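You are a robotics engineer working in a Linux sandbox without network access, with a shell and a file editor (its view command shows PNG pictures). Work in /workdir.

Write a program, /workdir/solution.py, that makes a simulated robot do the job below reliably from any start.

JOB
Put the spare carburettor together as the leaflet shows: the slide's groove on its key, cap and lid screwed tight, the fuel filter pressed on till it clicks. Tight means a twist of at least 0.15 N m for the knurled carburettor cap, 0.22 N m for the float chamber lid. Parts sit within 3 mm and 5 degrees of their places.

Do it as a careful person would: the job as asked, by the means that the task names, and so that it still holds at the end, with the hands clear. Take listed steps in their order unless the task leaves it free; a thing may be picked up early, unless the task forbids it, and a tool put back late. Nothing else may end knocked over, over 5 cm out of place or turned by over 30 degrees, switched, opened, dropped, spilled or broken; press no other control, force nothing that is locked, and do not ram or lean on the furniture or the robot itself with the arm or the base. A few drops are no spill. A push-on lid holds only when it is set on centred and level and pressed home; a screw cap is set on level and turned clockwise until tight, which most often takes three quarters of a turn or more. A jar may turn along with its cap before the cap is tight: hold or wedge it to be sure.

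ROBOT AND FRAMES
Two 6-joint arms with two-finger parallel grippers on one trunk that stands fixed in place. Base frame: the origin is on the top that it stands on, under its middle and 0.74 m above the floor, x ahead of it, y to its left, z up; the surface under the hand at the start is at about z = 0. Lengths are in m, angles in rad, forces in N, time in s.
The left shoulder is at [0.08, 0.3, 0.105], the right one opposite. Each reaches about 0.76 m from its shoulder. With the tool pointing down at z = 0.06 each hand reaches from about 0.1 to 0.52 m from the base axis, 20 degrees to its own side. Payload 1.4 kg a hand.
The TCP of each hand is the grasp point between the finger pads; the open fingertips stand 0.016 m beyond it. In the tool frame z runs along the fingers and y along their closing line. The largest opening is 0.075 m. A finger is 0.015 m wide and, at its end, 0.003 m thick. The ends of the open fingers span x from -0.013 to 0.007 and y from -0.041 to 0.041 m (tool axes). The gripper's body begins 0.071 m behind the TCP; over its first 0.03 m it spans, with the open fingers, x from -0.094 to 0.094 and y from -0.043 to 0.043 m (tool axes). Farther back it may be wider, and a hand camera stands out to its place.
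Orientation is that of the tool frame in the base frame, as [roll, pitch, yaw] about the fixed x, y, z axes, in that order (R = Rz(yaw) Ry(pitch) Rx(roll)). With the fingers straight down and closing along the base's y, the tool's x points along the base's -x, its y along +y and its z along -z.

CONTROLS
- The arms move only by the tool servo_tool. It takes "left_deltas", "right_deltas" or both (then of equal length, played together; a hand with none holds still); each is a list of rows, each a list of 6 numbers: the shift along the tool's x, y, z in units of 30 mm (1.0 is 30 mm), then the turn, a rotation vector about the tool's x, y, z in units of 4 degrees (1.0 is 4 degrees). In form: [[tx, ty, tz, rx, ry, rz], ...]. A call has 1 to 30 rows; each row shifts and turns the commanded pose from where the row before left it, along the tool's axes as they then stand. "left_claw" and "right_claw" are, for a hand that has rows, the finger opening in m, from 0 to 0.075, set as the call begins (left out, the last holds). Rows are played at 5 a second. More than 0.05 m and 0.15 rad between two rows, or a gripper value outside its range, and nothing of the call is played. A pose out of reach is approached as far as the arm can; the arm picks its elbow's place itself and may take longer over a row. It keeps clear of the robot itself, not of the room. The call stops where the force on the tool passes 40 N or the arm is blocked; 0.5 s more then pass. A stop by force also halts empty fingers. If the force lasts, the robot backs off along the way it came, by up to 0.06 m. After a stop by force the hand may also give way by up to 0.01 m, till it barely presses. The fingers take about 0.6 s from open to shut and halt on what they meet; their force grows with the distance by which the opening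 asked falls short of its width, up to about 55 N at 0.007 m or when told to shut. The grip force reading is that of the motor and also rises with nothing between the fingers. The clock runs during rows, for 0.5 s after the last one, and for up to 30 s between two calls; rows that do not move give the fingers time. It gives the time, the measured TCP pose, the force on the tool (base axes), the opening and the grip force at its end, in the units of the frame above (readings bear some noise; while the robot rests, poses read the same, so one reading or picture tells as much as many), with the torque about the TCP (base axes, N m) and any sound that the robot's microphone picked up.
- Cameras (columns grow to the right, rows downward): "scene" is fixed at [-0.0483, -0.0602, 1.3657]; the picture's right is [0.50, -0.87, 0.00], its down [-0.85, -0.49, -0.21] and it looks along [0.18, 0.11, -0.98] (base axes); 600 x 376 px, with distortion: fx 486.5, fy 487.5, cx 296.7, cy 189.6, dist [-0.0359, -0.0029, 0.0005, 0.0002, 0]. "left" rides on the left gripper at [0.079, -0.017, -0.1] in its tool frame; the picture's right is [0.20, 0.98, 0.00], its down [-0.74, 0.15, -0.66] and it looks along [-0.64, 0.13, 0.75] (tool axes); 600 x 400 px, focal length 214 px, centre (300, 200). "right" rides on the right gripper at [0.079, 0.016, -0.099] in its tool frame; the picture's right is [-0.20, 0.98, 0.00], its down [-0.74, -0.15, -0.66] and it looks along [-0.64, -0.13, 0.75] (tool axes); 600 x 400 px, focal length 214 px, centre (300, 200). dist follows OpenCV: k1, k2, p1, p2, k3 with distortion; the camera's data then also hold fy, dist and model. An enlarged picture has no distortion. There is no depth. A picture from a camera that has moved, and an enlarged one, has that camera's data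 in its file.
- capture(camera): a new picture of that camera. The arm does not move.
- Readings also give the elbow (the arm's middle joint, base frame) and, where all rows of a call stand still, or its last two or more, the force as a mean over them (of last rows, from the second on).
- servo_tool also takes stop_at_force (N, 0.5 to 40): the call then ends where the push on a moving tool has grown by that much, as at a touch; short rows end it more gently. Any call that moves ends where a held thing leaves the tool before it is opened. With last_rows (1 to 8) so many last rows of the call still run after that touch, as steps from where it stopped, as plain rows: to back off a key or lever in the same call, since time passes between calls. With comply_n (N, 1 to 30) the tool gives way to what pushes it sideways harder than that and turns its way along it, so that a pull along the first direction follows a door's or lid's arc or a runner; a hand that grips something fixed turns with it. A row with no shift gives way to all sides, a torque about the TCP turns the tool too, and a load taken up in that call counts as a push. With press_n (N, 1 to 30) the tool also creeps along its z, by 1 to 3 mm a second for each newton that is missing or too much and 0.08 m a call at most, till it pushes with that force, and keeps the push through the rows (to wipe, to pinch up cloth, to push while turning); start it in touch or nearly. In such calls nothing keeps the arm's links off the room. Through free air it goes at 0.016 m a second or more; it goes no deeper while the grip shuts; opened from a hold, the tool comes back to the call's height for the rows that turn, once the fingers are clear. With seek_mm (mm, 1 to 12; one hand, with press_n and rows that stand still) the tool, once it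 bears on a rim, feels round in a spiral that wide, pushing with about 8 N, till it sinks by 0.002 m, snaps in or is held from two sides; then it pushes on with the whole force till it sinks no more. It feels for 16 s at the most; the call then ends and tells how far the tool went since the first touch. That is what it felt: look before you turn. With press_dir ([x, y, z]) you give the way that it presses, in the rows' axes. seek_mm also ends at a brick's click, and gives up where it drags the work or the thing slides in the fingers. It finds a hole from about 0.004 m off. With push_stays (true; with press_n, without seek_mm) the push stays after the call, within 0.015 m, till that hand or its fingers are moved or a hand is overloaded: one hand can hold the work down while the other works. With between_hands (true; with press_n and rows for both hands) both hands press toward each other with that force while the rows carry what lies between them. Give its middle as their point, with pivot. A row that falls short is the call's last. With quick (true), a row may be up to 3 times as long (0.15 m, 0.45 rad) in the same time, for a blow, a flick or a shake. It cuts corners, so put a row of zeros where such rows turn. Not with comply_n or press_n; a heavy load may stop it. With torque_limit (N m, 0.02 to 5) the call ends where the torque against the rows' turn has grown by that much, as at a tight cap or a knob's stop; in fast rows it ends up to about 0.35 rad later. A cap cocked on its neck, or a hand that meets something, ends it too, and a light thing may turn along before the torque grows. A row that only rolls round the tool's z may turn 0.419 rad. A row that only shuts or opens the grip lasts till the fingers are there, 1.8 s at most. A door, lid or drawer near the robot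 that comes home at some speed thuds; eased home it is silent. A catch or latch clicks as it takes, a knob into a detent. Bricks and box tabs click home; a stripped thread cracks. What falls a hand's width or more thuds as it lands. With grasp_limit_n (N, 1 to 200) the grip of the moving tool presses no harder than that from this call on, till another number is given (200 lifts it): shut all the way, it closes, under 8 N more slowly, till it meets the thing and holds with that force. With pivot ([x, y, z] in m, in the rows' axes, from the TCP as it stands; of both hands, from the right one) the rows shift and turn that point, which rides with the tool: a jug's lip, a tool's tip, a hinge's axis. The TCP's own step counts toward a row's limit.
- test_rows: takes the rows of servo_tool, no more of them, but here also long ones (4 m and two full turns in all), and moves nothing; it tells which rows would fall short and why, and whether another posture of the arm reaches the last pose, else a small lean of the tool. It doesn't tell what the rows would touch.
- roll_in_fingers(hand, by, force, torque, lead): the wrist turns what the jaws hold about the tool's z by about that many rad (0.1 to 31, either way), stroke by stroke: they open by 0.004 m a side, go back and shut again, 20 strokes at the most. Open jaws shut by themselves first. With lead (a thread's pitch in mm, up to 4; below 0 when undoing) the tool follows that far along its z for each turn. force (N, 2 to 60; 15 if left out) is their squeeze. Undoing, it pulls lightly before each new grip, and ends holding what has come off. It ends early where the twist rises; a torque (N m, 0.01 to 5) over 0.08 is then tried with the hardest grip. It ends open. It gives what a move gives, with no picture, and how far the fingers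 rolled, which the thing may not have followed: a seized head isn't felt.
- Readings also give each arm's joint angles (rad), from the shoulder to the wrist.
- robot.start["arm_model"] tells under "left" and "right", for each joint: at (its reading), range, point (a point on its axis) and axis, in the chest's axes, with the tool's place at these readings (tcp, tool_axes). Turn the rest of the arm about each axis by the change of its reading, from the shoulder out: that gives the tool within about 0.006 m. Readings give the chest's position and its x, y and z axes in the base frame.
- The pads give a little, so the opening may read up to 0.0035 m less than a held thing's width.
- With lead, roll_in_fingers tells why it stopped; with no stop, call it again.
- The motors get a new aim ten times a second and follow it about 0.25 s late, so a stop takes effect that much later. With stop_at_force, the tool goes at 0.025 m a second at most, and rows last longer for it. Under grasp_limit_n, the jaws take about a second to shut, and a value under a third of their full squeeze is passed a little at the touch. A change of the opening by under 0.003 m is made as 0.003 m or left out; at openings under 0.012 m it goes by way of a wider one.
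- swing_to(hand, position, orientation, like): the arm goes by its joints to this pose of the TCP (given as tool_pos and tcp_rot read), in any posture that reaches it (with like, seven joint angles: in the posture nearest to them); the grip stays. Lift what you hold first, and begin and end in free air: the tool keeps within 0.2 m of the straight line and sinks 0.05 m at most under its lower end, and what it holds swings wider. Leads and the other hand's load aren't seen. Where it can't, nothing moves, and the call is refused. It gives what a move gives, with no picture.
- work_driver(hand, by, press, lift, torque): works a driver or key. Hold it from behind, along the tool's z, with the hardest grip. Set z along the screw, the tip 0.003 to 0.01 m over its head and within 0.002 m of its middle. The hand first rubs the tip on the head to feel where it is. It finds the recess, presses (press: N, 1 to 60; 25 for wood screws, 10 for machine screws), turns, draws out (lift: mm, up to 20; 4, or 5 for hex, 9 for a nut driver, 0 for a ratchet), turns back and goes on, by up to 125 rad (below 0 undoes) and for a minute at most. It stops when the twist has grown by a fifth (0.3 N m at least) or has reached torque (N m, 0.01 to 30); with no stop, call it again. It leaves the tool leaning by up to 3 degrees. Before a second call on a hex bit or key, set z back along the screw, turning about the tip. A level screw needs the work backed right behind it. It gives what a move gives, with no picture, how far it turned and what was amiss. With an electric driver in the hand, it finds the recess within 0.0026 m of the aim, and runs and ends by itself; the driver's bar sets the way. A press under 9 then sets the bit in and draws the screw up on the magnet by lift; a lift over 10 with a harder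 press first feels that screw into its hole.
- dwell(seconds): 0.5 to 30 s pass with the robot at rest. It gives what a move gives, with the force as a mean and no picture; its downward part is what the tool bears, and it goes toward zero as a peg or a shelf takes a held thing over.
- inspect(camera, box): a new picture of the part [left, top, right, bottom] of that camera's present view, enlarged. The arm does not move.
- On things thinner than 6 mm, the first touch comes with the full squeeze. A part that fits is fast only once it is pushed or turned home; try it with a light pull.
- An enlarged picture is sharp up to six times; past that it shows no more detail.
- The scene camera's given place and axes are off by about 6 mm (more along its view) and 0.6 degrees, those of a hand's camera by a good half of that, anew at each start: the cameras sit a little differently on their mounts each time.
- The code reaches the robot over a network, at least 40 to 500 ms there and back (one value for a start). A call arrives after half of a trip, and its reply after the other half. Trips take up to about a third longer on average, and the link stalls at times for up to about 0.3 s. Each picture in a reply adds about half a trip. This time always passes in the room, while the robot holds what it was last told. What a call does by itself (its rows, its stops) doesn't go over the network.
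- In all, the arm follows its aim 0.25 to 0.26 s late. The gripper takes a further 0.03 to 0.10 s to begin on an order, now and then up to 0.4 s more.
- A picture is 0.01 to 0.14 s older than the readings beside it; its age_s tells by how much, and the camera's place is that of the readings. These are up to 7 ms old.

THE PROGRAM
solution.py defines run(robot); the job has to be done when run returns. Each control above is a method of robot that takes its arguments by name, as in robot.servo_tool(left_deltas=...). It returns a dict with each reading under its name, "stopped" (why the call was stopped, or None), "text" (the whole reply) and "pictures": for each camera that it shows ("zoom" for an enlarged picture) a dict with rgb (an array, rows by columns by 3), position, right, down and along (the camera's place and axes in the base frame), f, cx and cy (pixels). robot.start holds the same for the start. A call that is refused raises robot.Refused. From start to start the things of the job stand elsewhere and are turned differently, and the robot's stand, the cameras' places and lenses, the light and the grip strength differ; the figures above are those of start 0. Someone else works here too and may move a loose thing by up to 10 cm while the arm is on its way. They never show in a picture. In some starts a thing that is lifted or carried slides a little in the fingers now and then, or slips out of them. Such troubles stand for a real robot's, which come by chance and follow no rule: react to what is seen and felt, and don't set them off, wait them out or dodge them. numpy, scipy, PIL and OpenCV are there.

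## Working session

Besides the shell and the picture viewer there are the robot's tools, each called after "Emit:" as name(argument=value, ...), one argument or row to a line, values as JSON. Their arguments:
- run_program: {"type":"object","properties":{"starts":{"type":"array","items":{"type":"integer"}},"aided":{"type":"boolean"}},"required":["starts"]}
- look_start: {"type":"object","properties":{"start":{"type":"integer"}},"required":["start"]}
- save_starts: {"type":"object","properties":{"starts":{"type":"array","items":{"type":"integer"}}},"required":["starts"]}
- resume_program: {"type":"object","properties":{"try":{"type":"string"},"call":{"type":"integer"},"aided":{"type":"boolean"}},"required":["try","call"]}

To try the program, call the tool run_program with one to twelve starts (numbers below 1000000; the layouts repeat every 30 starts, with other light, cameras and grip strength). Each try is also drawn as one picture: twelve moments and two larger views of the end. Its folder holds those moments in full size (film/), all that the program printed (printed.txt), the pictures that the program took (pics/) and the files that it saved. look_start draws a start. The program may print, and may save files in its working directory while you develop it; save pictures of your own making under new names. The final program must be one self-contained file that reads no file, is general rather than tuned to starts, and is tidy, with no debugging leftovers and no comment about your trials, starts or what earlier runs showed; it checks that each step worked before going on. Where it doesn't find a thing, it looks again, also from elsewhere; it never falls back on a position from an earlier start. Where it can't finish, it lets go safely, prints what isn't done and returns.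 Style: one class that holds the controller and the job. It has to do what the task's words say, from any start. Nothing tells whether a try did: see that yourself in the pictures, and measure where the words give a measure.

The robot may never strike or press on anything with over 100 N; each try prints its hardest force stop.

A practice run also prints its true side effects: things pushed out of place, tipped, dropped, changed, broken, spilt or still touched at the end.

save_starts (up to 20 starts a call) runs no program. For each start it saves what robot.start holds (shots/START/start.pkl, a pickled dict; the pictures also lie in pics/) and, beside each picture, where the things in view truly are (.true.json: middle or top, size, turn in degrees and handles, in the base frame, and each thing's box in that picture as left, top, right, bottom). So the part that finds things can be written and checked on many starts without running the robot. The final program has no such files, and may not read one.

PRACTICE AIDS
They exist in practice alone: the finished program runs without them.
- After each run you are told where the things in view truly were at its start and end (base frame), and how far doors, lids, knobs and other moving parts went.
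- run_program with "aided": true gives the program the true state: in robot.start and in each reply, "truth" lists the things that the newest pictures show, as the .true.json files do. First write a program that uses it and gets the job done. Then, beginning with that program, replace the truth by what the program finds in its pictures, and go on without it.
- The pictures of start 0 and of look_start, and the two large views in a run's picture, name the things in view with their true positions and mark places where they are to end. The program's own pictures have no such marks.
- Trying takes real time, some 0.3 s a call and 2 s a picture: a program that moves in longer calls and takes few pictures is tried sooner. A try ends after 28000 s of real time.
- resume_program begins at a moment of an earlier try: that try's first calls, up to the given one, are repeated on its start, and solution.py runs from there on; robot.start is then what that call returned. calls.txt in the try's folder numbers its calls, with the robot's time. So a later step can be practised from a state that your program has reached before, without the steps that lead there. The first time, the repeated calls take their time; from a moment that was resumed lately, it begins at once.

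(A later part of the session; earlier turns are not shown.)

```bash
cd /workdir && cat src/c_shapes.py src/d_parts.py
```

```text
# ------------------------------------------------------------------ the gripper

# Cuts through a finger: z, back x, front x, thickness.
FINGER = np.array([[16, -9, 5, 3], [12, -13, 7, 3.5], [0, -22, 7, 5.6], [-12, -30, 7, 7.7],
                   [-38, -46, 7.5, 18.2], [-54, -58, 8, 24.5], [-66, -66, 8, 24.5]])
WRIST = corners((-100, 30), (-32, 32), (95,))
ARM_BASE = shape(tubes=[(0, 55, 0, 140)])
POLE = join((shift(-60), shape(tubes=[(0, 45, 0, 1200)])))


def finger_points(cuts, gap, side, across=2):
    return np.array([(x, side * (gap / 2 + y), z) for z, back, front, thick in cuts
                     for x in np.linspace(back, front, across) for y in (0, thick)])


def gripper_cover(gap):
    """What the gripper hides from its camera."""
    hulls = [finger_points(cuts, gap, side) for side in (1, -1) for cuts in (FINGER[:4], FINGER[3:])]
    return shape(hulls=hulls + [corners((-95, 10), (-58, 58), (-62, -92))])


def finger_edges(gap):
    lines = []
    for side in (1, -1):
        a, b, c, d, e = ((x, side * (gap / 2 + y), z) for x, y, z in (
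            (5.2, 1.2, 16), (5.2, 2.4, 16), (5.5, 2.97, 14.4), (5.78, 7.62, -12.1), (6.32, 23.83, -52.1)))
        lines += [(a, b)] * 4 + chain([c, d, e])
    return shape(lines=lines)


def gripper_points(gap):
    """Points on the fingers, the body, the camera and the wrist, in the tool frame."""
    levels = (16, 12, 7, 0, -7, -14, -24, -38, -52)
    cuts = np.stack([np.interp(-np.array(levels), -FINGER[:, 0], column) for column in FINGER.T], 1)
    motors = [ring(r, z, 10) - 44 * X for r, z in ((32, -130), (62, -150), (66, -200))]
    return np.vstack([finger_points(cuts, gap, 1, 4), finger_points(cuts, gap, -1, 4),
                      corners(np.linspace(-95, 10, 5), np.linspace(-48, 48, 5), (-62,)),
                      corners((-95, 10), (-48, 0, 48), (-92,)),
                      corners((45, 72, 102), (-33, 0, 33), (-92, -130))] + motors)


def clearance(solid, P):
    """How far the points P (..., n, 3) stay from the shape's solids at the least."""
    room = np.full(P.shape[:-2], 100.0)
    P = P.astype(np.float32)
    for T, inner, outer, bottom, top in solid['tubes']:
        Q = (P - np.float32(T[:3, 3])) @ np.float32(T[:3, :3])
        r = np.hypot(Q[..., 0], Q[..., 1])
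        out = np.maximum(r - outer, inner - r) if inner else r - outer
        room = np.minimum(room, np.maximum(out, np.maximum(bottom - Q[..., 2], Q[..., 2] - top)).min(-1))
    for T, planes in solid['hulls']:
        planes = np.float32(planes @ inv(T))
        out = planes[:, :3] @ P.reshape(-1, 3).T + planes[:, 3:]
        room = np.minimum(room, out.max(0).reshape(P.shape[:-1]).min(-1))
    return room


# ------------------------------------------------------------------ the things of the job

TOWER, CHAMBER = shift(0, 30), shift(0, -32)
PLATE = np.array([(-61, -81.5, 9), (61, -81.5, 9), (61, 81.5, 9), (-61, 81.5, 9)])
LABEL = np.array([(x, y, 13) for x, y in ((-57.6, -42.1), (-44.2, -42.1), (-44.2, 42.1), (-57.6, 42.1))])
BODY = join(
    (shift(), shape(lines=chain(LABEL[[0, 1, 2, 3, 0]]),
                    hulls=[corners((27, 35), (9, 52), (12, 84)), corners((-6, 5), (-14, 18), (42, 54)),
                           corners((-60, 60), (-80, 80), (0, 12))])),
    (TOWER, shape(rings=[(13.95, 92.05, -1), (10.27, 91.22, 0)], walls=[(14.19, 74, 14.19, 88)],
                  tubes=[(10.27, 14.19, 34, 92.05)])),
    (CHAMBER, shape(rings=[(20.52, 70.36, -1), (18.44, 69.3, 0), (25.57, 61.8, 0), (21.52, 29.56, 1)],
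                    walls=[(21.52, 36, 21.52, 59), (1.3, 44, 1.3, 64)],
                    tubes=[(18.44, 21.52, 29.56, 69.3), (18.44, 20.5, 64, 70.3), (18.44, 25.57, 59.7, 61.8)])),
    (shift(0, 30, 60.53) @ turn(Y, PI / 2),
     shape(rings=[(14.76, -35.8, 0), (14.76, -28.85, 0)],
           walls=[(11.47, -26, 11.47, -14), (12.07, 14, 12.07, 27), (14.76, -34, 14.76, -29)],
           tubes=[(0, 11.47, -30, -11), (0, 12.07, 11, 30), (0, 14.76, -35.8, -28.85)])))
PLATE_RIM = dict(shape(lines=chain(PLATE[[0, 1, 2, 3, 0]])), tubes=BODY['tubes'])
LEAFLET = shape(hulls=[np.vstack([corners((-6, 200), (-216, 216), (0,)), corners((140, 200), (-216, 216), (270,))])])


# ------------------------------------------------------------------ colours

def hues(view):
    """Logs of red over green and of blue over green, with the grey of the table taken as white."""
    logs = np.log(cv2.GaussianBlur(view['rgb'], (0, 0), 0.8) + 0.03)
    tint = logs[..., ::2] - logs[..., 1:2]
    greyish = tint[np.abs(tint).max(-1) < 0.22]
    tint = tint - (np.median(greyish, 0) if len(greyish) > 1000 else 0)
    return tint[..., 0], tint[..., 1]


def patches(mask, least):
    """The pixels of each patch of the mask that has at least that many, the largest first."""
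    _, labels, stats, _ = cv2.connectedComponentsWithStats(mask.astype(np.uint8))
    order = 1 + np.argsort(-stats[1:, 4])
    return [np.argwhere(labels == k)[:, ::-1].astype(float) for k in order if stats[k, 4] >= least]


def mask_view(view, pixels):
    """The view with nothing in it but the filled outline of these pixels."""
    mask = cv2.fillConvexPoly(np.zeros_like(view['rgb']), cv2.convexHull(np.int32(pixels)), (1, 1, 1))
    return dict(view, soft=cv2.GaussianBlur(mask, (0, 0), 1.5))


def plate_pixels(view, near):
    """Pixels of the blue base plate, if it shows within 170 mm of that place."""
    red, blue = hues(view)
    blueness = cv2.GaussianBlur(blue - red, (0, 0), 1.5)
    if np.count_nonzero(blueness > 0.2) < 2000:
        return None
    found = patches(blueness > np.median(blueness[blueness > 0.2]) / 2, 150)
    middles = np.array([np.median(ground(view, pixels, 12), 0) for pixels in found])
    main = np.flatnonzero(norm(middles[:, :2] - near[:2], axis=1) < 170)
    if len(main) == 0 or len(found[main[0]]) < 2000:
        return None
    return np.vstack([pixels for pixels, middle in zip(found, middles)
                      if norm(middle - middles[main[0]]) < 105 and len(pixels) > len(found[main[0]]) / 50])


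# ------------------------------------------------------------------ the parts

# Each part's frame has its origin at its lower end and z along its axis.
NOTCH = shape(lines=chain([(-9.6, 1.7, 33.8), (-7.67, 1.7, 33.8), (-7.67, -1.7, 33.8), (-9.6, -1.7, 33.8)]))
BORE = shape(rings=[(6.86, 34, 0)])
GROOVE = shape(lines=[((-9.85, y, 1), (-9.85, y, 33)) for y in (1.6, -1.6)])
BLOCK = shape(lines=[place(turn(Z, k * PI / 2), [(9.88, -7.4, 33.5), (9.88, 7.4, 33.5)]) for k in range(4)],
              hulls=[corners((-10, 10), (-10, 10), (-2, 33.7))])
BOARD = shape(lines=chain(corners((-95, 95), (-100, 100), (8,))[[0, 1, 3, 2, 0]]),
              hulls=[corners((-95, 95), (-100, 100), (-5, 9))])
PEG = shape(tubes=[(0, 3.5, 0, 21)])
NEEDLE_STAND, WASHER_STAND = shift(40, -45, 11), shift(-45, -45, 17)
RAILS = shape(hulls=[corners((-32, 32), (y - 3, y + 3), (-9, 0)) for y in (11, -11)])
STANDS = {'left': join((NEEDLE_STAND, BLOCK), (shift(-45, 45), PEG)),
          'right': join((WASHER_STAND, RAILS), (shift(45, -45), PEG))}
WALLS = shape(hulls=[corners((-600, 900), (-900, -575), (0, 900)), corners((450, 900), (-900, 900), (0, 900)),
                     corners((-600, 900), (570, 900), (0, 900))])

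# The parts in the leaflet's order. patch: least area of its colour; width: between the fingers; hold: height of the grip;
# squeeze: N; site, seat: where it belongs; mouth, drops: heights of its lower end as it
# enters, and at which it may be let go; twist: N m that it needs.
PARTS = {
    'slide': dict(
        length=34, radius=10, patch=80, width=20, hold=29, squeeze=20, site=TOWER, seat=50, mouth=92, drops=(70,),
        shape=shape(rings=[(9.83, 33.8, 0), (6.86, 34, 0), (9.99, 0.6, 0)], walls=[(9.98, 1, 9.98, 33)],
                    tubes=[(6.5, 10, 0, 33.8), (1.6, 10, 0, 6)])),
    'needle': dict(
        length=44, radius=3.7, patch=0, width=7.4, hold=39.5, squeeze=200, site=TOWER, seat=32, mouth=92, drops=(58, 62, 65),
        shape=shape(rings=[(2.69, 44, 0), (3.74, 43, 0), (3.74, 34, 1)] + [(0.5, 0, 1)] * 6,
                    walls=[(3.74, 34.5, 3.74, 42.5), (1.27, 20, 1.27, 33), (0.51, 0, 1.27, 20)],
                    tubes=[(0, 3.7, 34, 43), (0, 0.5, 0, 34)])),
    'spring': dict(
        length=26, radius=5.8, patch=40, width=11.6, hold=22, squeeze=8, site=TOWER, seat=66, mouth=92, drops=(76, 79, 82),
        shape=shape(rings=[(5.74, 0.8, 0), (5.74, 25.6, 0)], walls=[(5.74, 1, 5.74, 25)],
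                    tubes=[(0, 5.74, 0.8, 25.6)])),
    'cap': dict(
        length=26, radius=17.5, patch=15, width=35, hold=7.5, squeeze=20, site=TOWER, seat=83, mouth=92, drops=(86,),
        twist=0.15,
        shape=shape(rings=[(16.76, 14.3, 0), (17.38, 13.36, -1), (17.46, 0, 0), (3.58, 26, 0), (1.36, 26, 0),
                           (5.68, 15.5, 0)],
                    walls=[(17.5, 1, 17.5, 11), (3.48, 16, 3.48, 22)],
                    tubes=[(0, 17.3, 0, 13.4), (0, 16, 0, 14.3), (0, 5, 12, 15.5), (0, 3.2, 12, 26)])),
    'float': dict(
        length=36, radius=16.5, patch=150, width=9.6, hold=31.5, squeeze=15, site=CHAMBER, seat=34, mouth=70.3, drops=(45, 49, 53),
        shape=shape(rings=[(14.49, 26.05, 0), (16.47, 23.86, 0), (16.44, 14.05, 0), (16.44, 1.85, 0),
                           (4.33, 36, 0), (1.92, 36, 0), (4.81, 26.05, 0)],
                    walls=[(16.45, 3, 16.45, 22), (4.81, 27, 4.81, 35)],
                    tubes=[(0, 16.44, 1.85, 23.86), (0, 14.4, 0, 26.05), (0, 4.5, 20, 36)])),
    'washer': dict(
        length=2, radius=25.4, patch=25, width=50.8, hold=1, squeeze=2, site=CHAMBER, seat=61.8, mouth=70.3, drops=(66, 68),
        shape=shape(rings=[(25.4, 2, -1), (25.4, 0, 1), (21.8, 2, 1), (21.8, 0, -1)], tubes=[(21.8, 25.4, 0, 2)])),
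    'lid': dict(
        length=26, radius=25.5, patch=15, width=51, hold=6.5, squeeze=20, site=CHAMBER, seat=63.3, mouth=70.3, drops=(66,),
        twist=0.22,
        shape=shape(rings=[(24.36, 12.8, 1), (25.23, 11.25, 0), (25.46, 0, 0), (2.18, 26, 0), (3.01, 24.55, -1),
                           (6.2, 15.4, 0)],
                    walls=[(25.49, 1, 25.49, 11), (3.02, 17, 3.02, 25)],
                    tubes=[(0, 25.2, 0, 11.25), (0, 23.8, 0, 12.8), (0, 6, 12, 15.4), (0, 2.7, 12, 26)])),
    'filter': dict(
        length=49, radius=10.4, patch=80, width=20, hold=28, squeeze=200, site=CHAMBER, seat=79, mouth=89.5, drops=(78,),
        shape=shape(rings=[(5.9, 0, 0), (5.9, 12.6, 0), (7.93, 12.6, 0), (10, 14.7, 0), (10.77, 22.03, 0),
                           (10.77, 24.8, 0), (10, 35.88, 0), (7.93, 37.9, 0), (2.98, 48.8, 0)],
                    walls=[(5.9, 0.5, 5.9, 12.5), (10, 15.5, 10, 21.5), (10, 25.5, 10, 35), (2.98, 39, 2.98, 48),
                           (7.93, 12.6, 10, 14.7), (10, 35.88, 7.93, 37.9)],
                    tubes=[(0, 5.9, 0, 20), (0, 7.93, 12.6, 37.9), (0, 10, 14.7, 35.9), (0, 10.77, 22, 24.8),
                           (0, 2.98, 30, 48.8)])),
}
BRASS = 'slide', 'cap', 'float', 'lid'
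KEYED_SLIDE = join(*((shift(), piece) for piece in (PARTS['slide']['shape'], GROOVE, NOTCH, NOTCH)))
LANDMARKS = np.vstack([LABEL, place(CHAMBER, ring(26, 70)), place(TOWER, ring(18, 92))])

BACK, LIFT = 40, 45
LOOKOUTS = (290, -5), (290, -50), (190, -45), (290, 35), (400, -35), (400, 22), (400, -5), (190, 35), (130, 0), (330, -75)
NUDGES = (0, 0), (1, 0), (-1, 0), (0, 1), (0, -1), (2, 0), (-2, 0), (1, 1), (-1, -1), (1, -1), (-1, 1)
YAWS, LEANS, DEPTHS = np.arange(0, 360, 10) * DEG, np.arange(-180, 180, 5) * DEG, np.array([11, 13, 14.5])


def grasps_of(name):
    """Poses of the tool in the part's frame: by yaw about the part, lean, and depth along the fingers."""
    return (shift(z=PARTS[name]['hold']) @ turn(Z, YAWS[:, None, None]) @ turn(Y, LEANS[:, None])
            @ DOWN @ shift(2, 0, -DEPTHS))


def seat_of(name, z=None):
    """The part's pose in the body's frame when it is home, or at that height over its seat."""
    return PARTS[name]['site'] @ shift(z=PARTS[name]['seat'] if z is None else z)


def resting(name, tilt, heading=0.0):
    """The part's pose when it rests on the level z = 0 at that tilt, with its middle over the origin."""
    T = turn(Y, tilt) @ shift(z=-PARTS[name]['length'] / 2)
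    lowest = min(place(T, [(x, 0, z)])[0, 2] for _, _, r, *ends in PARTS[name]['shape']['tubes']
                 for x in (r, -r) for z in ends)
    return shift(z=-lowest) @ turn(Z, heading) @ T


def levelled(T):
    """The pose, turned about its own z so that its y lies level."""
    return T @ turn(Z, np.arctan2(-T[2, 1], -T[2, 0]))


def hull_points(thing):
    """Points on the rims of a round thing's solids."""
    return np.vstack([place(T, ring(outer, z, 8)) for T, _, outer, *ends in thing['tubes'] for z in ends])


def seen_from(T, view):
    """The view, with the world taken to be the frame T."""
    return dict(view, camera=inv(T) @ view['camera'], cover=join((inv(T), view['cover'])))


def behind(view, *pieces):
    """The view, with these pairs of a pose and a shape standing before the lens too."""
    return dict(view, cover=join((shift(), view['cover']), *pieces))


def fit_held(view, thing, grip, hold, down):
    """The pose in the fingers of a part that may have slid down or swung about its height hold.

    The view is seen from the tool; gives the pose and the score of the fit.
    """
    middle = pose(place(grip, [hold * Z])[0])
    held = inv(middle) @ grip
    thing = join((held, thing))

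    def fit(slid, swung):
        start = pose(slid * down * (1, 0, 1)) @ middle @ turn(Y, swung * DEG)
        T, score = fit_edges([view], thing, start, (1.2, 1, .7, .5, .4, .3, .25), (.7, .5, .7, .02, .04, .05), 0.6)
        return T @ held, score - 0.004 * abs(slid) - 0.002 * abs(swung)

    fits = [fit(*moved) for moved in zip(*grid((-3, 0, 3), (-8, -4, 0, 4, 8)))]
    if max(score for _, score in fits) < 0.55:
        fits += [fit(*moved) for moved in zip(*grid((-9, -6, -3, 0, 3, 6), np.arange(-36, 37, 6)))]
    return max(fits, key=lambda item: item[1])
```

```bash
cd /workdir && cat src/e_find.py src/k_core.py
```

```text
# ------------------------------------------------------------------ finding things

def open_table(view, solid):
    """Which pixels show the table, not too far off and not hidden by the gripper or the solid."""
    height, width = view['rgb'].shape[:2]
    v, u = grid(np.arange(2, height, 4), np.arange(2, width, 4))
    P, eye = ground(view, np.c_[u, v], 16), view['camera'][:3, 3]
    shown = (norm(P - eye, axis=1) < 2.1 * eye[2]) & ~hidden(join((shift(), view['cover']), (shift(), solid)), P, eye, -3)
    return cv2.resize(np.uint8(shown).reshape(height // 4, -1), (width, height), interpolation=cv2.INTER_NEAREST) > 0


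def find_boards(views, solid):
    """The poses of the two wooden boards, the left one first."""
    xs, ys = np.arange(0, 640, 4.0), np.arange(-640, 640, 4.0)
    cells = corners(xs, ys, (9,)).reshape(len(xs), len(ys), 3)
    votes, looks = np.zeros((2, *cells.shape[:2]), np.float32)
    for view in views:
        red, blue = hues(view)
        shown = np.pad(open_table(view, solid)[1:-1, 1:-1], 1)
        uv = project(view, cells)
        votes += sample(np.float32(shown * np.where(red - blue > 0.3, 1, -1)), uv)
        looks += sample(np.float32(shown), uv)
    wood, found = votes / np.maximum(looks, 1), []
    about = corners(np.arange(-140, 141, 4), np.arange(-140, 141, 4), (0,))
    yaws = np.arange(-45, 46, 3) * DEG
    stamps = [(np.abs(place(turn(Z, -yaw), about)[:, :2]) < (95, 100)).all(1).reshape(71, 71) for yaw in yaws]
    merit = np.array([cv2.filter2D(wood, -1, np.float32(stamp / stamp.sum()), borderType=cv2.BORDER_CONSTANT)
                      for stamp in stamps])
    for _ in range(2):
        k, i, j = np.unravel_index(merit.argmax(), merit.shape)
        if merit[k, i, j] > 0.4:
            T = shift(xs[i], ys[j]) @ turn(Z, yaws[k])
            found.append(fit_edges(views, BOARD, T, (4, 3, 2, 1.5), (5, 5, .01, 1e-4, 1e-4, .05), 4)[0])
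        merit[:, norm(cells - cells[i, j], axis=2) < 170] = 0
    return sorted(found, key=lambda T: -T[1, 3])


def find_leaflet(views, solid, beyond):
    """The leaflet's pose, by its white margins, or None; its foot stands past that x."""
    slope = np.array([0.5, 0, 0.866])
    foot = np.outer(np.linspace(-200, 200, 21), Y) + 2 * Z
    sides = [np.outer(np.linspace(10, 90, 5), slope) + side * 210 * Y for side in (1, -1)]
    inner = np.vstack([foot + 5 * slope, sides[0] - 5 * Y, sides[1] + 5 * Y])
    outer = np.vstack([foot - 7 * X, sides[0] + 7 * Y, sides[1] - 7 * Y])
    x, y, yaw = grid(np.arange(beyond, beyond + 200, 4), np.arange(-200, 330, 6), np.arange(-18, 19, 2) * DEG)
    poses = (shift(x, y) @ turn(Z, yaw)).astype(np.float32)
    points = [place(poses, P).reshape(-1, 19 * len(P), 3) for P in (inner, outer)]
    steps, looks = 0, 0
    for view in views:
        light = np.log(view['rgb'][..., 2] + 0.03)
        light[~np.pad(open_table(view, solid)[1:-1, 1:-1], 1)] = np.nan
        step = np.subtract(*(sample(light, project(view, P)) for P in points)).reshape(len(poses), -1)
        steps, looks = steps + np.nan_to_num(np.clip(step, -0.3, 0.3)), looks + np.isfinite(step)
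    merit = (steps / np.maximum(looks, 1)).mean(1) / 0.3
    return poses[merit.argmax()].astype(float) if merit.max() > 0.35 else None


def colour_mask(view, name):
    """The pixels that have the colour by which the part is found."""
    red, blue = hues(view)
    if name == 'spring':
        return (blue + red / 2 > 0.17) & (blue - red > 0.4)
    if name == 'washer':
        return (red > 0.3) & (red + blue > 0.15)
    if name == 'filter':
        light = np.log(view['rgb'][..., 2] + 0.03)
        small = np.uint8(60 * (cv2.resize(light, None, fx=0.25, fy=0.25, interpolation=cv2.INTER_AREA) + 3.6))
        around = cv2.resize(cv2.medianBlur(small, 21), light.shape[::-1]) / 60 - 3.6
        return (light - around > 0.25) & (np.abs(red) + np.abs(blue) < 0.3)
    return (blue < -0.55) & (red + blue < -0.3)


def spring_view(view, near):
    """The view with nothing in it but the outline of the spring, if that shows near the point."""
    size = view['f'] / norm(near - view['camera'][:3, 3])
    mask = cv2.morphologyEx(np.uint8(colour_mask(view, 'spring')), cv2.MORPH_CLOSE, np.ones((int(1.5 * size) | 1,) * 2))
    found = [p for p in patches(mask, 12 * size ** 2) if norm(p - project(view, near), axis=1).min() < 14 * size]
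    return mask_view(view, np.vstack(found) if found else [(0, 0)])


def spots_of(view, shown, name):
    """Places where a patch of the part's colour shows, the largest patch first."""
    mask = cv2.morphologyEx(np.uint8(colour_mask(view, name) & shown), cv2.MORPH_CLOSE, np.ones((5, 5)))
    spots = []
    for pixels in patches(mask, 12):
        middle = ground(view, (pixels.min(0) + pixels.max(0)) / 2, 15)[0]
        size = view['f'] / norm(middle - view['camera'][:3, 3])
        if len(pixels) > PARTS[name]['patch'] * size ** 2 and np.ptp(pixels, axis=0).max() < 100 * size:
            spots.append(middle)
    return spots


def oriented(view, T):
    """The slide's pose, with its open end and its groove where the view shows them."""
    thing, eye = PARTS['slide']['shape'], view['camera'][:3, 3]
    reverse = shift(z=PARTS['slide']['length']) @ DOWN
    facing = max((T, T @ reverse), key=lambda T: T[:3, 2] @ (eye - T[:3, 3]))
    if unit(place(inv(facing @ reverse), [eye])[0])[2] < -0.25:
        facing = fit_edges([view], thing, facing, (.7, .5, .4), (1, 1, 1, .02, .02, .02), 0.6)[0]
        T = facing if match(view, BORE, facing, 0.6, 0.5) > 0.35 else facing @ reverse
    if tilt_of(T) > 0.7:
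        return T
    return max(T @ turn(Z, np.arange(0, 360, 2) * DEG), key=lambda T: match(view, NOTCH, T, 0.4, 0.3))


def support(flats, point):
    """Height of the highest of the flat things under the point; a flat is a pose and its half sizes."""
    return max([0.0] + [T[2, 3] for T, half in flats if (np.abs(place(inv(T), [point])[0, :2]) < half).all()])


def bedded(name, T, eye, flats):
    """The part's pose, moved along the line of sight until it rests on what is under it."""
    for _ in range(2):
        P = place(T, hull_points(PARTS[name]['shape']))
        low = P[:, 2].min()
        foot = np.average(P, 0, np.exp((low - P[:, 2]) / 1.5))
        T = pose((foot - eye) * (support(flats, foot) - low) / (foot - eye)[2]) @ T
    return T


def recognise(view, name, spot, flats, reach=18):
    """The part's pose near the spot that best explains the view, and its score."""
    thing, eye = PARTS[name]['shape'], view['camera'][:3, 3]
    levels = [support(flats, spot + P) for P in ring(PARTS[name]['radius'] + 10, 0, 8)]
    ways = [resting(name, 0)] * (name != 'needle')
    ways += [resting(name, PI / 2, yaw) for yaw in np.arange(0, 360, 12) * DEG if name != 'washer']
    if np.ptp(levels) > 0:
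        ways += [resting(name, tilt * DEG, yaw) for tilt in (12, 24) for yaw in YAWS[::3] if PARTS[name]['radius'] > 15]
    guesses = []
    for way in ways:
        middle = ground(view, project(view, spot), support(flats, spot) + place(way, [PARTS[name]['length'] / 2 * Z])[0, 2])[0]
        guesses.append(shift(*middle[:2], support(flats, spot)) @ way)
    if name == 'spring':
        view = spring_view(view, spot)
    grain = max(0.6, norm(spot - eye) / view['f'])
    fits = [(guesses[0], 0.0)]
    for T in slide_about(view, thing, np.array(guesses), reach, grain)[:4]:
        for sigmas in ((1.5, 1, .7), (.7, .5, .4)):
            T, score = fit_edges([view], thing, bedded(name, T, eye, flats), sigmas, (4, 4, 1, .1, .1, .3), 0.8)
        fits.append((T, score * min(1, 0.3 + in_sight(view, place(T, hull_points(thing))).mean())))
    return max(fits, key=lambda fit: fit[1])


def colour_share(view, name, T):
    """How much of the part's middle shows its own colour."""
    red, blue = hues(view)
    grey = np.abs(red) + np.abs(blue) < 0.3
    mask = colour_mask(view, name) if name in ('slide', 'spring', 'float', 'washer') else grey
    _, inner, outer, bottom, top = max(PARTS[name]['shape']['tubes'], key=lambda tube: tube[2] * (tube[4] - tube[3]))
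    P = np.vstack([ring(outer - 1.8, z) for z in np.linspace(bottom + 1, top - 1, 4)])
    return sample(np.float32(mask), project(view, place(T, P))[None]).mean()


class Trouble(Exception):
    """Something that keeps the job from going on."""


class Assembler:
    """The controller of both arms, what they know of the table, and the job."""

    HANDS = {'left': 1, 'right': -1}

    def __init__(self, robot):
        self.robot, self.state = robot, robot.start
        self.arms = {}
        for hand in self.HANDS:
            arm = build_arm(robot.start['arm_model'][hand], robot.start['chest position'])
            picture = robot.start['pictures'][hand]
            camera = pose(1000 * np.array(picture['position']),
                          np.array([picture[k] for k in ('right', 'down', 'along')]).T)
            arm.update(mount=from_six(to_six(inv(self.reading(hand)) @ camera)),
                       aim=self.reading(hand), sightings=[], snags=[], load=None)
            self.arms[hand] = arm
        self.body, self.fitted, self.active, self.last_seen = None, [], None, {}
        self.things = {'leaflet': (shift(385, 40), join((shift(0, -150), LEAFLET), (shift(0, 150), LEAFLET)))}

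    # -------------------------------------------------------------- readings

    def reading(self, hand):
        return pose(1000 * np.array(self.state[hand + '_tool_pos']),
                    Rotation.from_euler('xyz', self.state[hand + '_tcp_rot']).as_matrix())

    def angles(self, hand):
        return angles_of(self.arms[hand], self.reading(hand))

    def tool(self, hand):
        """Where the tool truly is, as far as the arm's errors are known."""
        return tool_at(self.arms[hand], self.angles(hand), self.arms[hand]['errors'])

    def gap(self, hand):
        return 1000 * self.state[hand + '_finger_gap']

    # -------------------------------------------------------------- moving

    def play(self, hand, way, wait=1, gap=None, **options):
        """Sends the tool through the poses, given as read; False if it didn't get through."""
        arm = self.arms[hand]
        way = np.concatenate([[arm['aim']], np.reshape(way, (-1, 4, 4))])
        way = np.concatenate([way[:1]] + [steps(A, B, 45, 0.145) for A, B in chain(way)] + [way[-1:]] * wait)
        rows = (to_six(inv(way[:-1]) @ way[1:]) / np.repeat([30, 4 * DEG], 3)).round(5).tolist()
        if gap is not None:
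            options[hand + '_claw'] = float(np.clip(gap, 0, 75)) / 1000
        for first in range(0, len(rows), 30):
            self.state = self.robot.servo_tool(**{hand + '_deltas': rows[first:first + 30]}, **options)
            if self.state['stopped'] or 'out of reach' in self.state['text']:
                arm['aim'] = self.reading(hand)
                return False
        arm['aim'] = way[-1]
        return True

    def follow(self, hand, way, **options):
        """Takes the tool through the true poses."""
        arm = self.arms[hand]
        return self.play(hand, tool_at(arm, solve(arm, way)), **options)

    def line(self, hand, goal, step=15.0, **options):
        """Takes the tool straight to the true pose, by that many mm a row."""
        self.arms[hand]['aim'] = self.reading(hand)
        return self.follow(hand, steps(self.tool(hand), goal, step, step / 200), **options)

    def set_gap(self, hand, gap, **options):
        self.play(hand, [], wait=4, gap=gap, **options)

    def obstacles(self, hand, without=()):
        """What this hand has to keep clear of, but the table and its own arm; the other arm is parked."""
        pieces = [item for name, item in self.things.items() if name not in without]
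        pieces.append((shift(*np.mean([base_of(arm)[:2, 3] for arm in self.arms.values()], 0)), POLE))
        for other, arm in self.arms.items():
            pieces.append((shift(*base_of(arm)[:2, 3]), ARM_BASE))
            if other != hand:
                q = self.parked(other)
                P = np.vstack([place(tool_at(arm, q, arm['errors']), gripper_points(75)), *upper_arm(arm, q)])
                ways = unit(corners((-1, 0, 1), (-1, 0, 1), (-1, 0, 1)))
                pieces.append((shift(), shape(hulls=[P[(P @ ways.T).argmax(0)] + 25 * ways])))
        return join(*pieces)

    def room(self, hand, q, points, solid, floor=0.0):
        """Clearance of the arm and of these points of the tool at each set of joint angles."""
        arm = self.arms[hand]
        tool = tool_at(arm, q, arm['errors'])
        P = place(tool, points)
        wrist = place(tool @ inv(arm['tip']) @ turn(X, -q[..., 5]) @ turn(Z, -q[..., 4]), WRIST)
        shoulder, elbow = (joint[..., None, :] for joint in upper_arm(arm, q))
        along = np.clip(((P - shoulder) * (elbow - shoulder)).sum(-1) / arm['links'][2, 0] ** 2, 0, 1)
        own = norm(P - shoulder - along[..., None] * (elbow - shoulder), axis=-1).min(-1) - 38
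        return np.min([own, P[..., 2].min(-1) - floor, clearance(solid, np.concatenate([P, wrist], -2)),
                       clearance(solid, elbow) - 60], 0)

    def carried_points(self, hand):
        points, load = gripper_points(self.gap(hand)), self.arms[hand]['load']
        return points if load is None else np.vstack([points, place(load['grip'], load['points'])])

    def route(self, hand, start, goal):
        """Joint angles, row by row, of a way through free air, high over the table; None if there is none."""
        arm, points, solid = self.arms[hand], self.carried_points(hand), self.obstacles(hand)
        stops = []
        for q in (start, goal):
            stops += [q + (0, *lift, 0, 0) for lift in ((-.15, 0, 0), (-.3, 0, 0), (-.5, .3, .1), (-.7, .3, .2))]
            stops += [solve(arm, move @ tool_at(arm, q, arm['errors'])) for move in shift(z=np.array([25, 60]))]
            stops += [np.r_[q[0], self.parked(hand)[1:5], roll] for roll in (start[5], goal[5])]
        stops = np.vstack([start, goal, np.clip(stops, arm['limits'][:, 0] + 0.03, arm['limits'][:, 1] - 0.03)])
        least = np.full(len(stops), 3.0)
        least[:2] = np.minimum(3, self.room(hand, stops[:2], points, solid) - 0.5)
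        costs = np.floor(norm((stops[:, None] - stops) / (.05, .05, .06, .1, .1, .13), axis=2)) + 1
        legs = {}
        while True:
            total, onward = dijkstra(costs.T, indices=1, return_predecessors=True)
            if total[0] == np.inf:
                return None
            path = [0]
            while path[-1] != 1:
                path.append(onward[path[-1]])
            fresh = [leg for leg in chain(path) if leg not in legs]
            if not fresh:
                return np.vstack([legs[leg] for leg in chain(path)])
            for i, j in fresh:
                way = legs[i, j] = np.linspace(stops[i], stops[j], int(costs[i, j]) + 1)[1:]
                room = self.room(hand, way, points, solid)
                height = place(tool_at(arm, way, arm['errors']), points)[..., 2].min(-1)
                costs[i, j] += (np.maximum(25 - room, 0) ** 2).sum() / 20 + np.maximum(65 - height, 0).sum() / 4
                if room.min() < min(least[i], least[j]):
                    costs[i, j] = np.inf

    def travel(self, hand, goal):
        """Goes to the joint angles through free air; False if the arm doesn't get there."""
        arm = self.arms[hand]
        way = self.route(hand, self.angles(hand), goal)
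        if way is None:
            self.debug('NO ROUTE')
        arm['aim'] = self.reading(hand)
        there = way is not None and self.play(hand, tool_at(arm, way), wait=2)
        if not there:
            arm['snags'].append(goal)
        return there

    def parked(self, hand):
        arm = self.arms[hand]
        return solve(arm, shift(*base_of(arm)[:2, 3]) @ turn(Z, 0.3 * self.HANDS[hand])
                     @ shift(250, 0, 200) @ turn(Y, -0.3) @ DOWN)

    def park(self, hand):
        for _ in range(3):
            if np.abs(self.angles(hand) - self.parked(hand)).max() < 0.1 or self.travel(hand, self.parked(hand)):
                return
            self.line(hand, shift(z=20) @ self.tool(hand), 5)
        raise Trouble(f'the {hand} arm finds no way back')

    def make_way(self, hand):
        """Parks the other arm."""
        self.active = hand
        self.park('right' if hand == 'left' else 'left')

    def feasible(self, hand, goals, gap, least, floor=0.0, without=(), slack=0.04):
        """Joint angles for the tool poses, and which of them can be taken with that clearance."""
        q = solve(self.arms[hand], goals)
        good = joint_room(self.arms[hand], q) > slack
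        good[good] = self.room(hand, q[good], gripper_points(gap), self.obstacles(hand, without), floor) > least
        return q, good

    # -------------------------------------------------------------- seeing

    def view(self, hand, points=None, margin=0.0, box=None):
        """A picture of the hand's camera, enlarged to the points if any are given."""
        arm = self.arms[hand]
        camera = self.tool(hand) @ arm['mount']
        if points is not None:
            whole = self.robot.start['pictures'][hand]
            uv = project(dict(camera=camera, f=whole['f'], centre=np.array([300, 200])), points)
            margin *= whole['f'] / norm(points.mean(0) - camera[:3, 3])
            half = np.clip(((np.ptp(uv, axis=0) / 2 + margin) / (3, 2)).max(), 17, 100)
            half = round(half) * np.array([3, 2])
            middle = np.clip(((uv.min(0) + uv.max(0)) / 2).round(), half, (600, 400) - half)
            box = np.r_[middle - half, middle + half]
        if box is None:
            picture = self.robot.capture(camera=hand)['pictures'][hand]
        else:
            picture = self.robot.inspect(camera=hand, box=[int(b) for b in box])['pictures']['zoom']
        return make_view(picture, camera, join((self.tool(hand), gripper_cover(self.gap(hand)))))

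    def find_mount(self, hand):
        """Corrects the camera's place on the hand by the fingers' outlines at three openings."""
        arm = self.arms[hand]
        views, edges = [], []
        for gap, box in ((74, (195, 135, 405, 275)), (35, (237, 140, 363, 224)), (6, (246, 140, 354, 212))):
            self.set_gap(hand, gap)
            views.append(dict(self.view(hand, box=box), camera=arm['mount'], cover=shape()))
            edges.append(finger_edges(self.gap(hand)))
        guesses = [shift(x * 0.75, y, x * 0.65) for x, y in zip(*grid((-5, 0, 5), (-4, 0, 4)))]
        fits = [fit_edges(views, edges, T, (2, 1.5, 1, .6, .4, .3), (4, 4, 4, .004, .004, .004)) for T in guesses]
        T, score = max(fits, key=lambda fit: fit[1])
        arm['mount'] = inv(T) @ arm['mount']
        return score

    def note_sighting(self, hand, seen, known):
        """Adds a sighting of a thing whose pose is known, and fits the arm's errors anew."""
        arm = self.arms[hand]
        seen = inv(self.tool(hand)) @ seen
        spread = np.repeat([0.3, 0.0014], 3) * max(1, norm(seen[:3, 3] - arm['mount'][:3, 3]) / 180) ** 2
        arm['sightings'].append((self.angles(hand), seen, known, spread))
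        arm['errors'] = fit_errors(arm, arm['sightings'])

    def framed(self, hand, tools, points, border):
        """From which of the tool poses the camera has all the points in its picture."""
        Q = place(inv(tools @ self.arms[hand]['mount']), points)
        uv = Q[..., :2] / np.maximum(Q[..., 2:], 1) * self.robot.start['pictures'][hand]['f']
        behind_fingers = uv[..., 1] > np.abs(uv[..., 0]) - 20 - border
        return ((np.abs(uv) < np.array([300, 200]) - border).all(-1) & ~behind_fingers).all(-1)

    def set_body(self, T):
        """Takes note of where the body stands, with the parts that are in it so far."""
        self.body = shift(*T[:2, 3]) @ turn(Z, np.arctan2(T[1, 0], T[0, 0]))
        self.things['body'] = (self.body, join((shift(), BODY), *((seat_of(n), PARTS[n]['shape']) for n in self.fitted)))

    def sight_body(self, hand, guess):
        """Finds the body by its colours, then by its edges; gives the best guess of its pose."""
        sightings = len(self.arms[hand]['sightings'])
        view = self.view(hand, place(guess, np.vstack([PLATE, (0, 30, 94)])), 10 if sightings > 2 else 40)
        starts, pixels = [guess] if sightings else [], plate_pixels(view, guess[:3, 3])
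        if pixels is not None:
            rough = [guess]
            if self.body is None:
                middle, size, angle = cv2.minAreaRect(np.float32(ground(view, pixels, 9)[:, :2]))
                yaw = angle * DEG + PI / 2 * (size[0] > size[1])
                rough = [shift(*middle) @ turn(Z, yaw + half) for half in (0, PI)]
                guess = shift(*middle)
            starts += [fit_edges([mask_view(view, pixels)], PLATE_RIM, T, (30, 20, 12, 8, 5, 3, 2),
                                 (10, 10, 10, .02, .02, .1), 4)[0] for T in rough]
        fits = [fit_edges([view], BODY, start, (3, 2.5, 2, 1.5, 1, 1, .6, .5, .4)) for start in starts]
        T, score = max(fits, key=lambda fit: fit[1], default=(guess, 0.0))
        self.debug('body', view, BODY, T, score, to_six(inv(guess) @ T) * [1, 1, 1, 57, 57, 57], np.array([f[1] for f in fits]))
        if score < 0.48:
            return guess
        if self.body is None:
            self.set_body(T)
            self.things['walls'] = (self.body, WALLS)
        self.note_sighting(hand, T @ shift(z=60), self.body @ shift(z=60))
        return self.body

    def calibrate(self, hand):
        """Learns the arm's errors by looking at the carburettor body from many postures."""
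        arm = self.arms[hand]
        guess = shift(215, 25) if self.body is None else self.body
        yaw, lean, side, back, height = grid(np.arange(-180, 180, 15) * DEG, np.arange(-20, 31, 10) * DEG,
                                             np.array([-20, 0, 20]) * DEG, (0, 30, 60), (90, 130, 170))
        tried = np.zeros((0, 6))
        while len(arm['sightings']) < 9 and len(tried) < 18:
            bearing = np.arctan2(*(guess[:3, 3] - arm['links'][0])[1::-1])
            goals = (shift(*guess[:2, 3], 40) @ turn(Z, bearing + yaw) @ turn(Y, -lean) @ turn(X, side)
                     @ shift(-back, 0, height) @ DOWN)
            fresh = len(arm['sightings']) < 3
            keep = self.framed(hand, goals, place(guess, np.vstack([PLATE, (0, 30, 75)])), 18 if fresh else 4)
            q, good = self.feasible(hand, goals[keep], 0, 25, 90 if self.body is not None else 125, slack=0.06)
            novelty = norm((q[:, None] - tried) * (1, 2, 2, 2, 1.5, 0.7), axis=2).min(1, initial=9)
            if not arm['sightings']:
                novelty = np.minimum(novelty, 0.5) + (height / 300 - np.abs(side) - 0.3 * np.abs(yaw))[keep]
            if not good.any():
                break
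            tried = np.vstack([tried, q[np.where(good, novelty, -np.inf).argmax()]])
            if self.travel(hand, tried[-1]):
                guess = self.sight_body(hand, guess)
        if len(arm['sightings']) < 4:
            raise Trouble(f'the {hand} camera does not find the carburettor body')

    def look_at(self, hand, point, reach, floor, way=0.0):
        """Takes the camera to where it has the point before the fingers, about reach mm off.

        way: how far the view should come from the side rather than from the arm's base.
        """
        yaw, lean, far = grid(np.arange(-180, 180, 15) * DEG, np.arange(-10, 46, 5) * DEG, (0.8, 1, 1.2))
        bearing = np.arctan2(*(point - self.arms[hand]['links'][0])[1::-1])
        goals = pose(point) @ turn(Z, bearing + yaw) @ turn(Y, -lean) @ shift(-5, 0, reach * far) @ DOWN
        q, good = self.feasible(hand, goals, self.gap(hand), 15, floor)
        cost = 0.3 * np.abs(wrap(yaw - way)) + np.abs(lean) + np.abs(far - 1)
        return any(self.travel(hand, q[k]) for k in np.flatnonzero(good)[np.argsort(cost[good])][:3])

    def look_down(self, hand, point, elsewhere=False):
        """Takes the camera as nearly straight over the point as it can, or to another side of it."""
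        yaw, lean, back, height = grid(YAWS[::2], np.arange(-20, 21, 10) * DEG, (0, 20, 40, 60), (30, 50))
        goals = pose(point) @ turn(Z, yaw) @ turn(Y, lean) @ shift(back, 0, height) @ DOWN
        q, good = self.feasible(hand, goals, self.gap(hand), 8)
        good &= self.framed(hand, goals, point + corners((-20, 20), (-20, 20), (0,)), 5)
        eye = unit((goals @ self.arms[hand]['mount'])[:, :3, 3] - point)
        far = norm(q - self.angles(hand), axis=1)
        cost = np.maximum(np.arccos(eye[:, 2]), 17 * DEG) + (np.abs(far - 1.2) / 4 if elsewhere else far / 20)
        return any(self.travel(hand, q[k]) for k in np.flatnonzero(good)[np.argsort(cost[good])][:3])
```

```bash
cd /workdir && cat src/l_find.py src/l_plan.py src/n_job.py
```

```text
    # -------------------------------------------------------------- finding

    def lookout(self, hand, reach, bearing):
        """A point on the table at that distance from the arm's base; the bearing in degrees grows outward."""
        base = shift(*base_of(self.arms[hand])[:2, 3])
        return place(base @ turn(Z, self.HANDS[hand] * bearing * DEG), [reach * X])[0]

    def overlook(self, hand, point, way=0.0):
        """Takes the hand, with shut fingers, high over the point."""
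        self.make_way(hand)
        if self.gap(hand) > 3:
            self.set_gap(hand, 0)
        return self.look_at(hand, point, 170, 90, way)

    def find_furniture(self):
        """Finds the two boards with their stands, and the leaflet."""
        views = []
        for lookouts in ((250, -45), (290, 0), (250, 40)), ((380, -40), (380, 15), (170, 0)):
            for hand in sorted(self.HANDS, key=lambda hand: hand != self.active):
                views += [self.view(hand) for spot in lookouts if self.overlook(hand, self.lookout(hand, *spot))]
            solid = join(self.things['body'], self.things['walls'])
            boards, leaflet = find_boards(views, solid), find_leaflet(views, solid, self.body[0, 3] + 140)
            if leaflet is not None:
                self.things['leaflet'] = (leaflet, LEAFLET)
            self.debug('furniture', None, None, None, len(views), [to_six(T)[[0, 1, 5]] * (1, 1, 57) for T in boards + [leaflet] if T is not None])
            if len(boards) == 2 and leaflet is not None:
                break
        for view in views:
            self.debug('wide', view)
        if len(boards) < 2:
            raise Trouble('the two parts boards are not to be seen')
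        for hand, T in zip(self.HANDS, boards):
            self.things[hand + ' board'], self.things[hand + ' stands'] = (T, BOARD), (T, STANDS[hand])

    def flats(self):
        """The tops that a part may rest on: their poses and half sizes."""
        left, right = (self.things[hand + ' board'][0] for hand in self.HANDS)
        return [(left @ shift(z=9), (95, 100)), (right @ shift(z=9), (95, 100)),
                (right @ WASHER_STAND, (32, 14)), (self.body @ shift(z=12), (61, 81.5))]

    def missing(self):
        return [name for name in PARTS if name not in self.things and name not in self.fitted]

    def middle(self, name):
        return place(self.things[name][0], [PARTS[name]['length'] / 2 * Z])[0]

    def identify(self, hand, spot, names, reach=18):
        """Takes note of the one of these parts that shows at the spot, if any does."""
        view = behind(self.view(hand, spot[None], reach + 30), self.things['body'])
        fits = [(*recognise(view, name, spot, self.flats(), reach), name) for name in names]
        fits = [(T, score, name) for T, score, name in fits if colour_share(view, name, T) > 0.45]
        T, score, name = max(fits, key=lambda fit: fit[1], default=(None, 0.0, None))
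        self.debug('spot', view, name and PARTS[name]['shape'], T, score, name, spot, T is not None and tilt_of(T) / DEG)
        if score > 0.46:
            self.things[name] = (oriented(view, T) if name == 'slide' else T, PARTS[name]['shape'])

    def scan(self, hand):
        """Takes note of the missing parts that the camera sees from where it is."""
        view = self.view(hand, box=(90, 0, 510, 280))
        self.debug('survey', view)
        shown = open_table(view, self.obstacles(hand, ('right stands',)))
        seen = list(place(self.body, np.linspace((-51, -35, 13), (-51, 35, 13), 5)))
        for name in PARTS:
            for spot in spots_of(view, shown, name)[:5] if name in self.missing() and name != 'needle' else ():
                known = seen + [self.middle(other) for other in PARTS if other in self.things]
                if name in self.missing() and norm((np.array(known) - spot)[:, :2], axis=1).min() > 18:
                    seen.append(spot)
                    self.identify(hand, spot, [n for n in BRASS if n not in self.fitted] if name in BRASS else [name])

    def examine(self, name):
        """Looks at the part from above to be sure how it lies; if it isn't there, it is forgotten."""
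        spot = self.last_seen[name] = self.middle(name)
        hand = 'left' if spot[1] > self.body[1, 3] else 'right'
        if self.things[name][0][2, 3] > 45 or name == 'needle' and tilt_of(self.things[name][0]) < 0.3:
            return True
        self.make_way(hand)
        self.set_gap(hand, 0)
        if self.look_down(hand, np.r_[spot[:2], 45]) or self.look_at(hand, spot, 90, 55):
            del self.things[name]
            self.identify(hand, spot, [name])
        return name in self.things

    def search(self, names):
        """Looks over the table until these parts are found, first where they were last seen."""
        for way in (0.0, 0.9, -0.9):
            stops = [(hand, self.lookout(hand, *spot)) for hand in self.HANDS for spot in LOOKOUTS]
            while stops:
                wanted = [name for name in names if name not in self.things]
                if not wanted:
                    return
                name = wanted[0]
                hand = 'left' if PARTS[name]['site'] is TOWER else 'right'
                if name in self.last_seen:
                    stops.sort(key=lambda stop: norm(stop[1] - self.last_seen[name]))
                else:
                    stops.sort(key=lambda stop: stop[0] != hand)
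                hand, point = stops.pop(0)
                if self.overlook(hand, point, way):
                    self.scan(hand)
        if any(name not in self.things for name in names):
            raise Trouble(f'the {", ".join(name for name in names if name not in self.things)} is not to be seen')

    # -------------------------------------------------------------- planning

    def ease(self, hand, name, tools, stages):
        """How easily the tool takes each pose, from 0 to 1; minus infinity where it cannot.

        A stage is a rise, a way back along the fingers, the openings and the clearance needed there.
        """
        arm, solid = self.arms[hand], self.obstacles(hand, (name,))
        merit = np.full(len(tools), 1.0)
        for rise, back, gaps, least in stages:
            some = np.flatnonzero(merit > 0)
            q = solve(arm, shift(z=rise) @ tools[some] @ shift(z=-back))
            merit[some] = np.minimum(merit[some], (joint_room(arm, q) - 0.05) / 0.3)
            for snag in arm['snags']:
                merit[some[norm(q - snag, axis=1) < 0.3]] = 0
            q, some = q[merit[some] > 0], some[merit[some] > 0]
            room = self.room(hand, q, np.vstack([gripper_points(gap) for gap in gaps]), solid) - least
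            merit[some] = np.minimum(merit[some], np.minimum(room, 0.5 + room / 8))
        return np.where(merit > 0, merit, -np.inf)

    def pick_ease(self, hand, name, tools, margin=8, least=1.2):
        """How easily the part is taken or laid down with these tool poses; an upright tool is best."""
        width = PARTS[name]['width']
        gap = min(75, width + margin)
        stages = (0, 0, (gap, width), least), (0, BACK, (gap,), 3), (LIFT, 0, (gap,), 3)
        return self.ease(hand, name, tools, stages) - tilt_of(tools @ DOWN)

    def seat_ease(self, hand, name, grasps, least=1.0):
        """How easily the part is put in with these grasps, and the height for letting it go."""
        part = PARTS[name]
        merits = []
        for drop in part['drops']:
            tools = self.body @ seat_of(name, drop) @ grasps
            gaps = (part['width'], part['width'] + 8)
            stages = (0, 0, gaps, least), (max(part['mouth'] + 10 - drop, 22), 0, gaps, 3)
            merits.append(self.ease(hand, name, tools, stages) - tilt_of(tools @ DOWN) - (drop - part['drops'][0]) / 8)
        return np.max(merits, 0), np.array(part['drops'])[np.argmax(merits, 0)]

    def grasp_table(self, name, T=None):
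        """The merit of each hand and grasp for the part resting at T, or else for putting it in."""
        grasps = grasps_of(name)
        tools = (self.body if T is None else T) @ grasps
        askew = 0.05 if T is None or tilt_of(T) > 0.7 else np.sin(tilt_of(T)) + 0.05
        some = (-tools[..., 2, 2] > np.cos(66 * DEG)) & (np.abs(tools[..., 2, 1]) < askew)
        table = np.full((2, *some.shape), -np.inf)
        for k, hand in enumerate(self.HANDS):
            table[k, some] = (self.seat_ease(hand, name, grasps[some])[0] if T is None
                              else self.pick_ease(hand, name, tools[some]))
        return table - DEPTHS / 20

    def free_spots(self, name):
        """A few places on the table or on a board, with room about them and within easy reach."""
        P = corners(np.arange(160, 461, 20), np.arange(-480, 481, 20), (0,))
        boards = [hand + ' board' for hand in self.HANDS if hand + ' board' in self.things]
        room = clearance(self.obstacles(None, (name, *boards)), P[:, None] + 12 * Z)
        for board in boards:
            inside = ((95, 100) - np.abs(place(inv(self.things[board][0]), P)[:, :2])).min(1)
            room = np.minimum(room, np.abs(inside) + 15 * (inside > 0))
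            P[inside > 0, 2] = 9
        spots = []
        for arm in self.arms.values():
            merit = np.minimum(room, 70) - np.abs(norm((P - arm['links'][0])[:, :2], axis=1) - 290) / 5 - np.abs(P[:, 1]) / 20
            merit[room < PARTS[name]['radius'] + 25] = -np.inf
            for _ in range(3):
                if merit.max() > -np.inf:
                    spots.append(P[merit.argmax()])
                    merit[norm(P - spots[-1], axis=1) < 90] = -np.inf
        return spots

    def plan(self, name):
        """The hand and grasp for the part, and where to lay it down if it can't go in from where it is."""
        T, thing = self.things[name]
        upright = tilt_of(T) < 0.7
        keyed = name == 'slide' and upright
        poses = [T if upright else levelled(T)]
        if name == 'spring' and not upright:
            poses.append(levelled(T @ shift(z=PARTS[name]['length']) @ DOWN))
        starts = np.array([self.grasp_table(name, T) for T in poses])

        def spun(table):
            return table if keyed else table.max(-3, keepdims=True)

        final = spun(self.grasp_table(name))
        merit, rest = starts + final, None
        if merit.max() == -np.inf or name == 'slide' and not upright:
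            ways = [resting(name, 0, yaw) for yaw in YAWS[::9 if keyed else 36] if name not in ('needle', 'filter')]
            ways += [resting(name, PI / 2, yaw) for yaw in YAWS[::2] if name != 'washer' and not keyed]
            rests = [pose(spot) @ way for spot in self.free_spots(name) for way in ways]
            if not rests:
                raise Trouble(f'there is no room to lay the {name} down')
            tables = np.array([spun(self.grasp_table(name, T)) for T in rests])
            worth = np.array([(table + final).max() if name != 'slide' or tilt_of(T) < 0.7 else -np.inf
                              for T, table in zip(rests, tables)])
            onward = np.array([((table + tables).reshape(len(rests), -1).max(1) + worth).max() for table in tables])
            worth = np.maximum(worth, onward - 3)
            k = np.argmax([(starts + table).max() for table in tables] + worth)
            merit, rest = starts + tables[k] + worth[k], rests[k]
        if merit.max() == -np.inf:
            raise Trouble(f'no hand can bring the {name} from where it lies')
        start, hand, *grasp = np.unravel_index(merit.argmax(), merit.shape)
        self.debug('plan', None, None, None, name, list(self.HANDS)[hand], np.degrees([YAWS[grasp[0]], LEANS[grasp[1]]]), DEPTHS[grasp[2]], merit.max(), starts[(start, hand, *grasp)], None if rest is None else (rest[:3, 3], rest[:3, 2]))
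        self.things[name] = (poses[start], thing)
        return list(self.HANDS)[hand], grasps_of(name)[tuple(grasp)], rest

    # -------------------------------------------------------------- the job

    def prepare(self):
        """Learns both arms' errors and where everything stands."""
        for hand in self.HANDS:
            self.park(hand)
        for hand in self.HANDS:
            self.make_way(hand)
            self.find_mount(hand)
            self.calibrate(hand)
        self.find_furniture()
        self.things['needle'] = (self.things['left board'][0] @ NEEDLE_STAND, PARTS['needle']['shape'])
        self.things['washer'] = (self.things['right board'][0] @ WASHER_STAND, PARTS['washer']['shape'])
        self.search(list(PARTS)[::-1])

    def bring(self, name):
        """One go at taking the part from where it lies to its place; False if it isn't there yet."""
        self.search([name])
        if not self.examine(name):
            return False
        hand, grasp, rest = self.plan(name)
        if not self.pick(hand, name, grasp):
            return False
        if rest is None and self.insert(hand):
            return True
        if self.holding(hand):
            self.lay_down(hand, rest)
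        return False

    def fit(self, name):
        """Puts one part in and checks that it is home: by its twist, its click, or its height."""
        part = PARTS[name]
        for _ in range(10):
            if not self.bring(name):
                continue
            home = self.screw(name) if 'twist' in part else name == 'filter'
            height = self.height_on_site(self.active, name)
            if not home and 'twist' not in part and height is not None:
                home = height < part['seat'] + (9 if name == 'spring' else 4.5)
            del self.things[name]
            if home or self.soft_check(name, height):
                self.fitted.append(name)
                self.set_body(self.body)
                return
            if height is not None:
                self.things[name] = (self.body @ seat_of(name, height), part['shape'])
        raise Trouble(f'the {name} does not go in')

    def clear_away(self):
        """Lays down what is still held and takes both hands out of the way."""
        for hand in sorted(self.HANDS, key=lambda hand: hand != self.active):
            try:
                if self.holding(hand):
                    self.lay_down(hand)
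                self.park(hand)
            except (Trouble, self.robot.Refused) as trouble:
                print(f'The {hand} hand stays where it is: {trouble}')

    def do_job(self):
        try:
            self.prepare()
            for name in PARTS:
                self.fit(name)
        except (Trouble, self.robot.Refused) as trouble:
            print(f'Stopped: {trouble}')
        self.clear_away()
        undone = [name for name in PARTS if name not in self.fitted]
        print('Not fitted: ' + ', '.join(undone) if undone else 'The carburettor is put together.')
```

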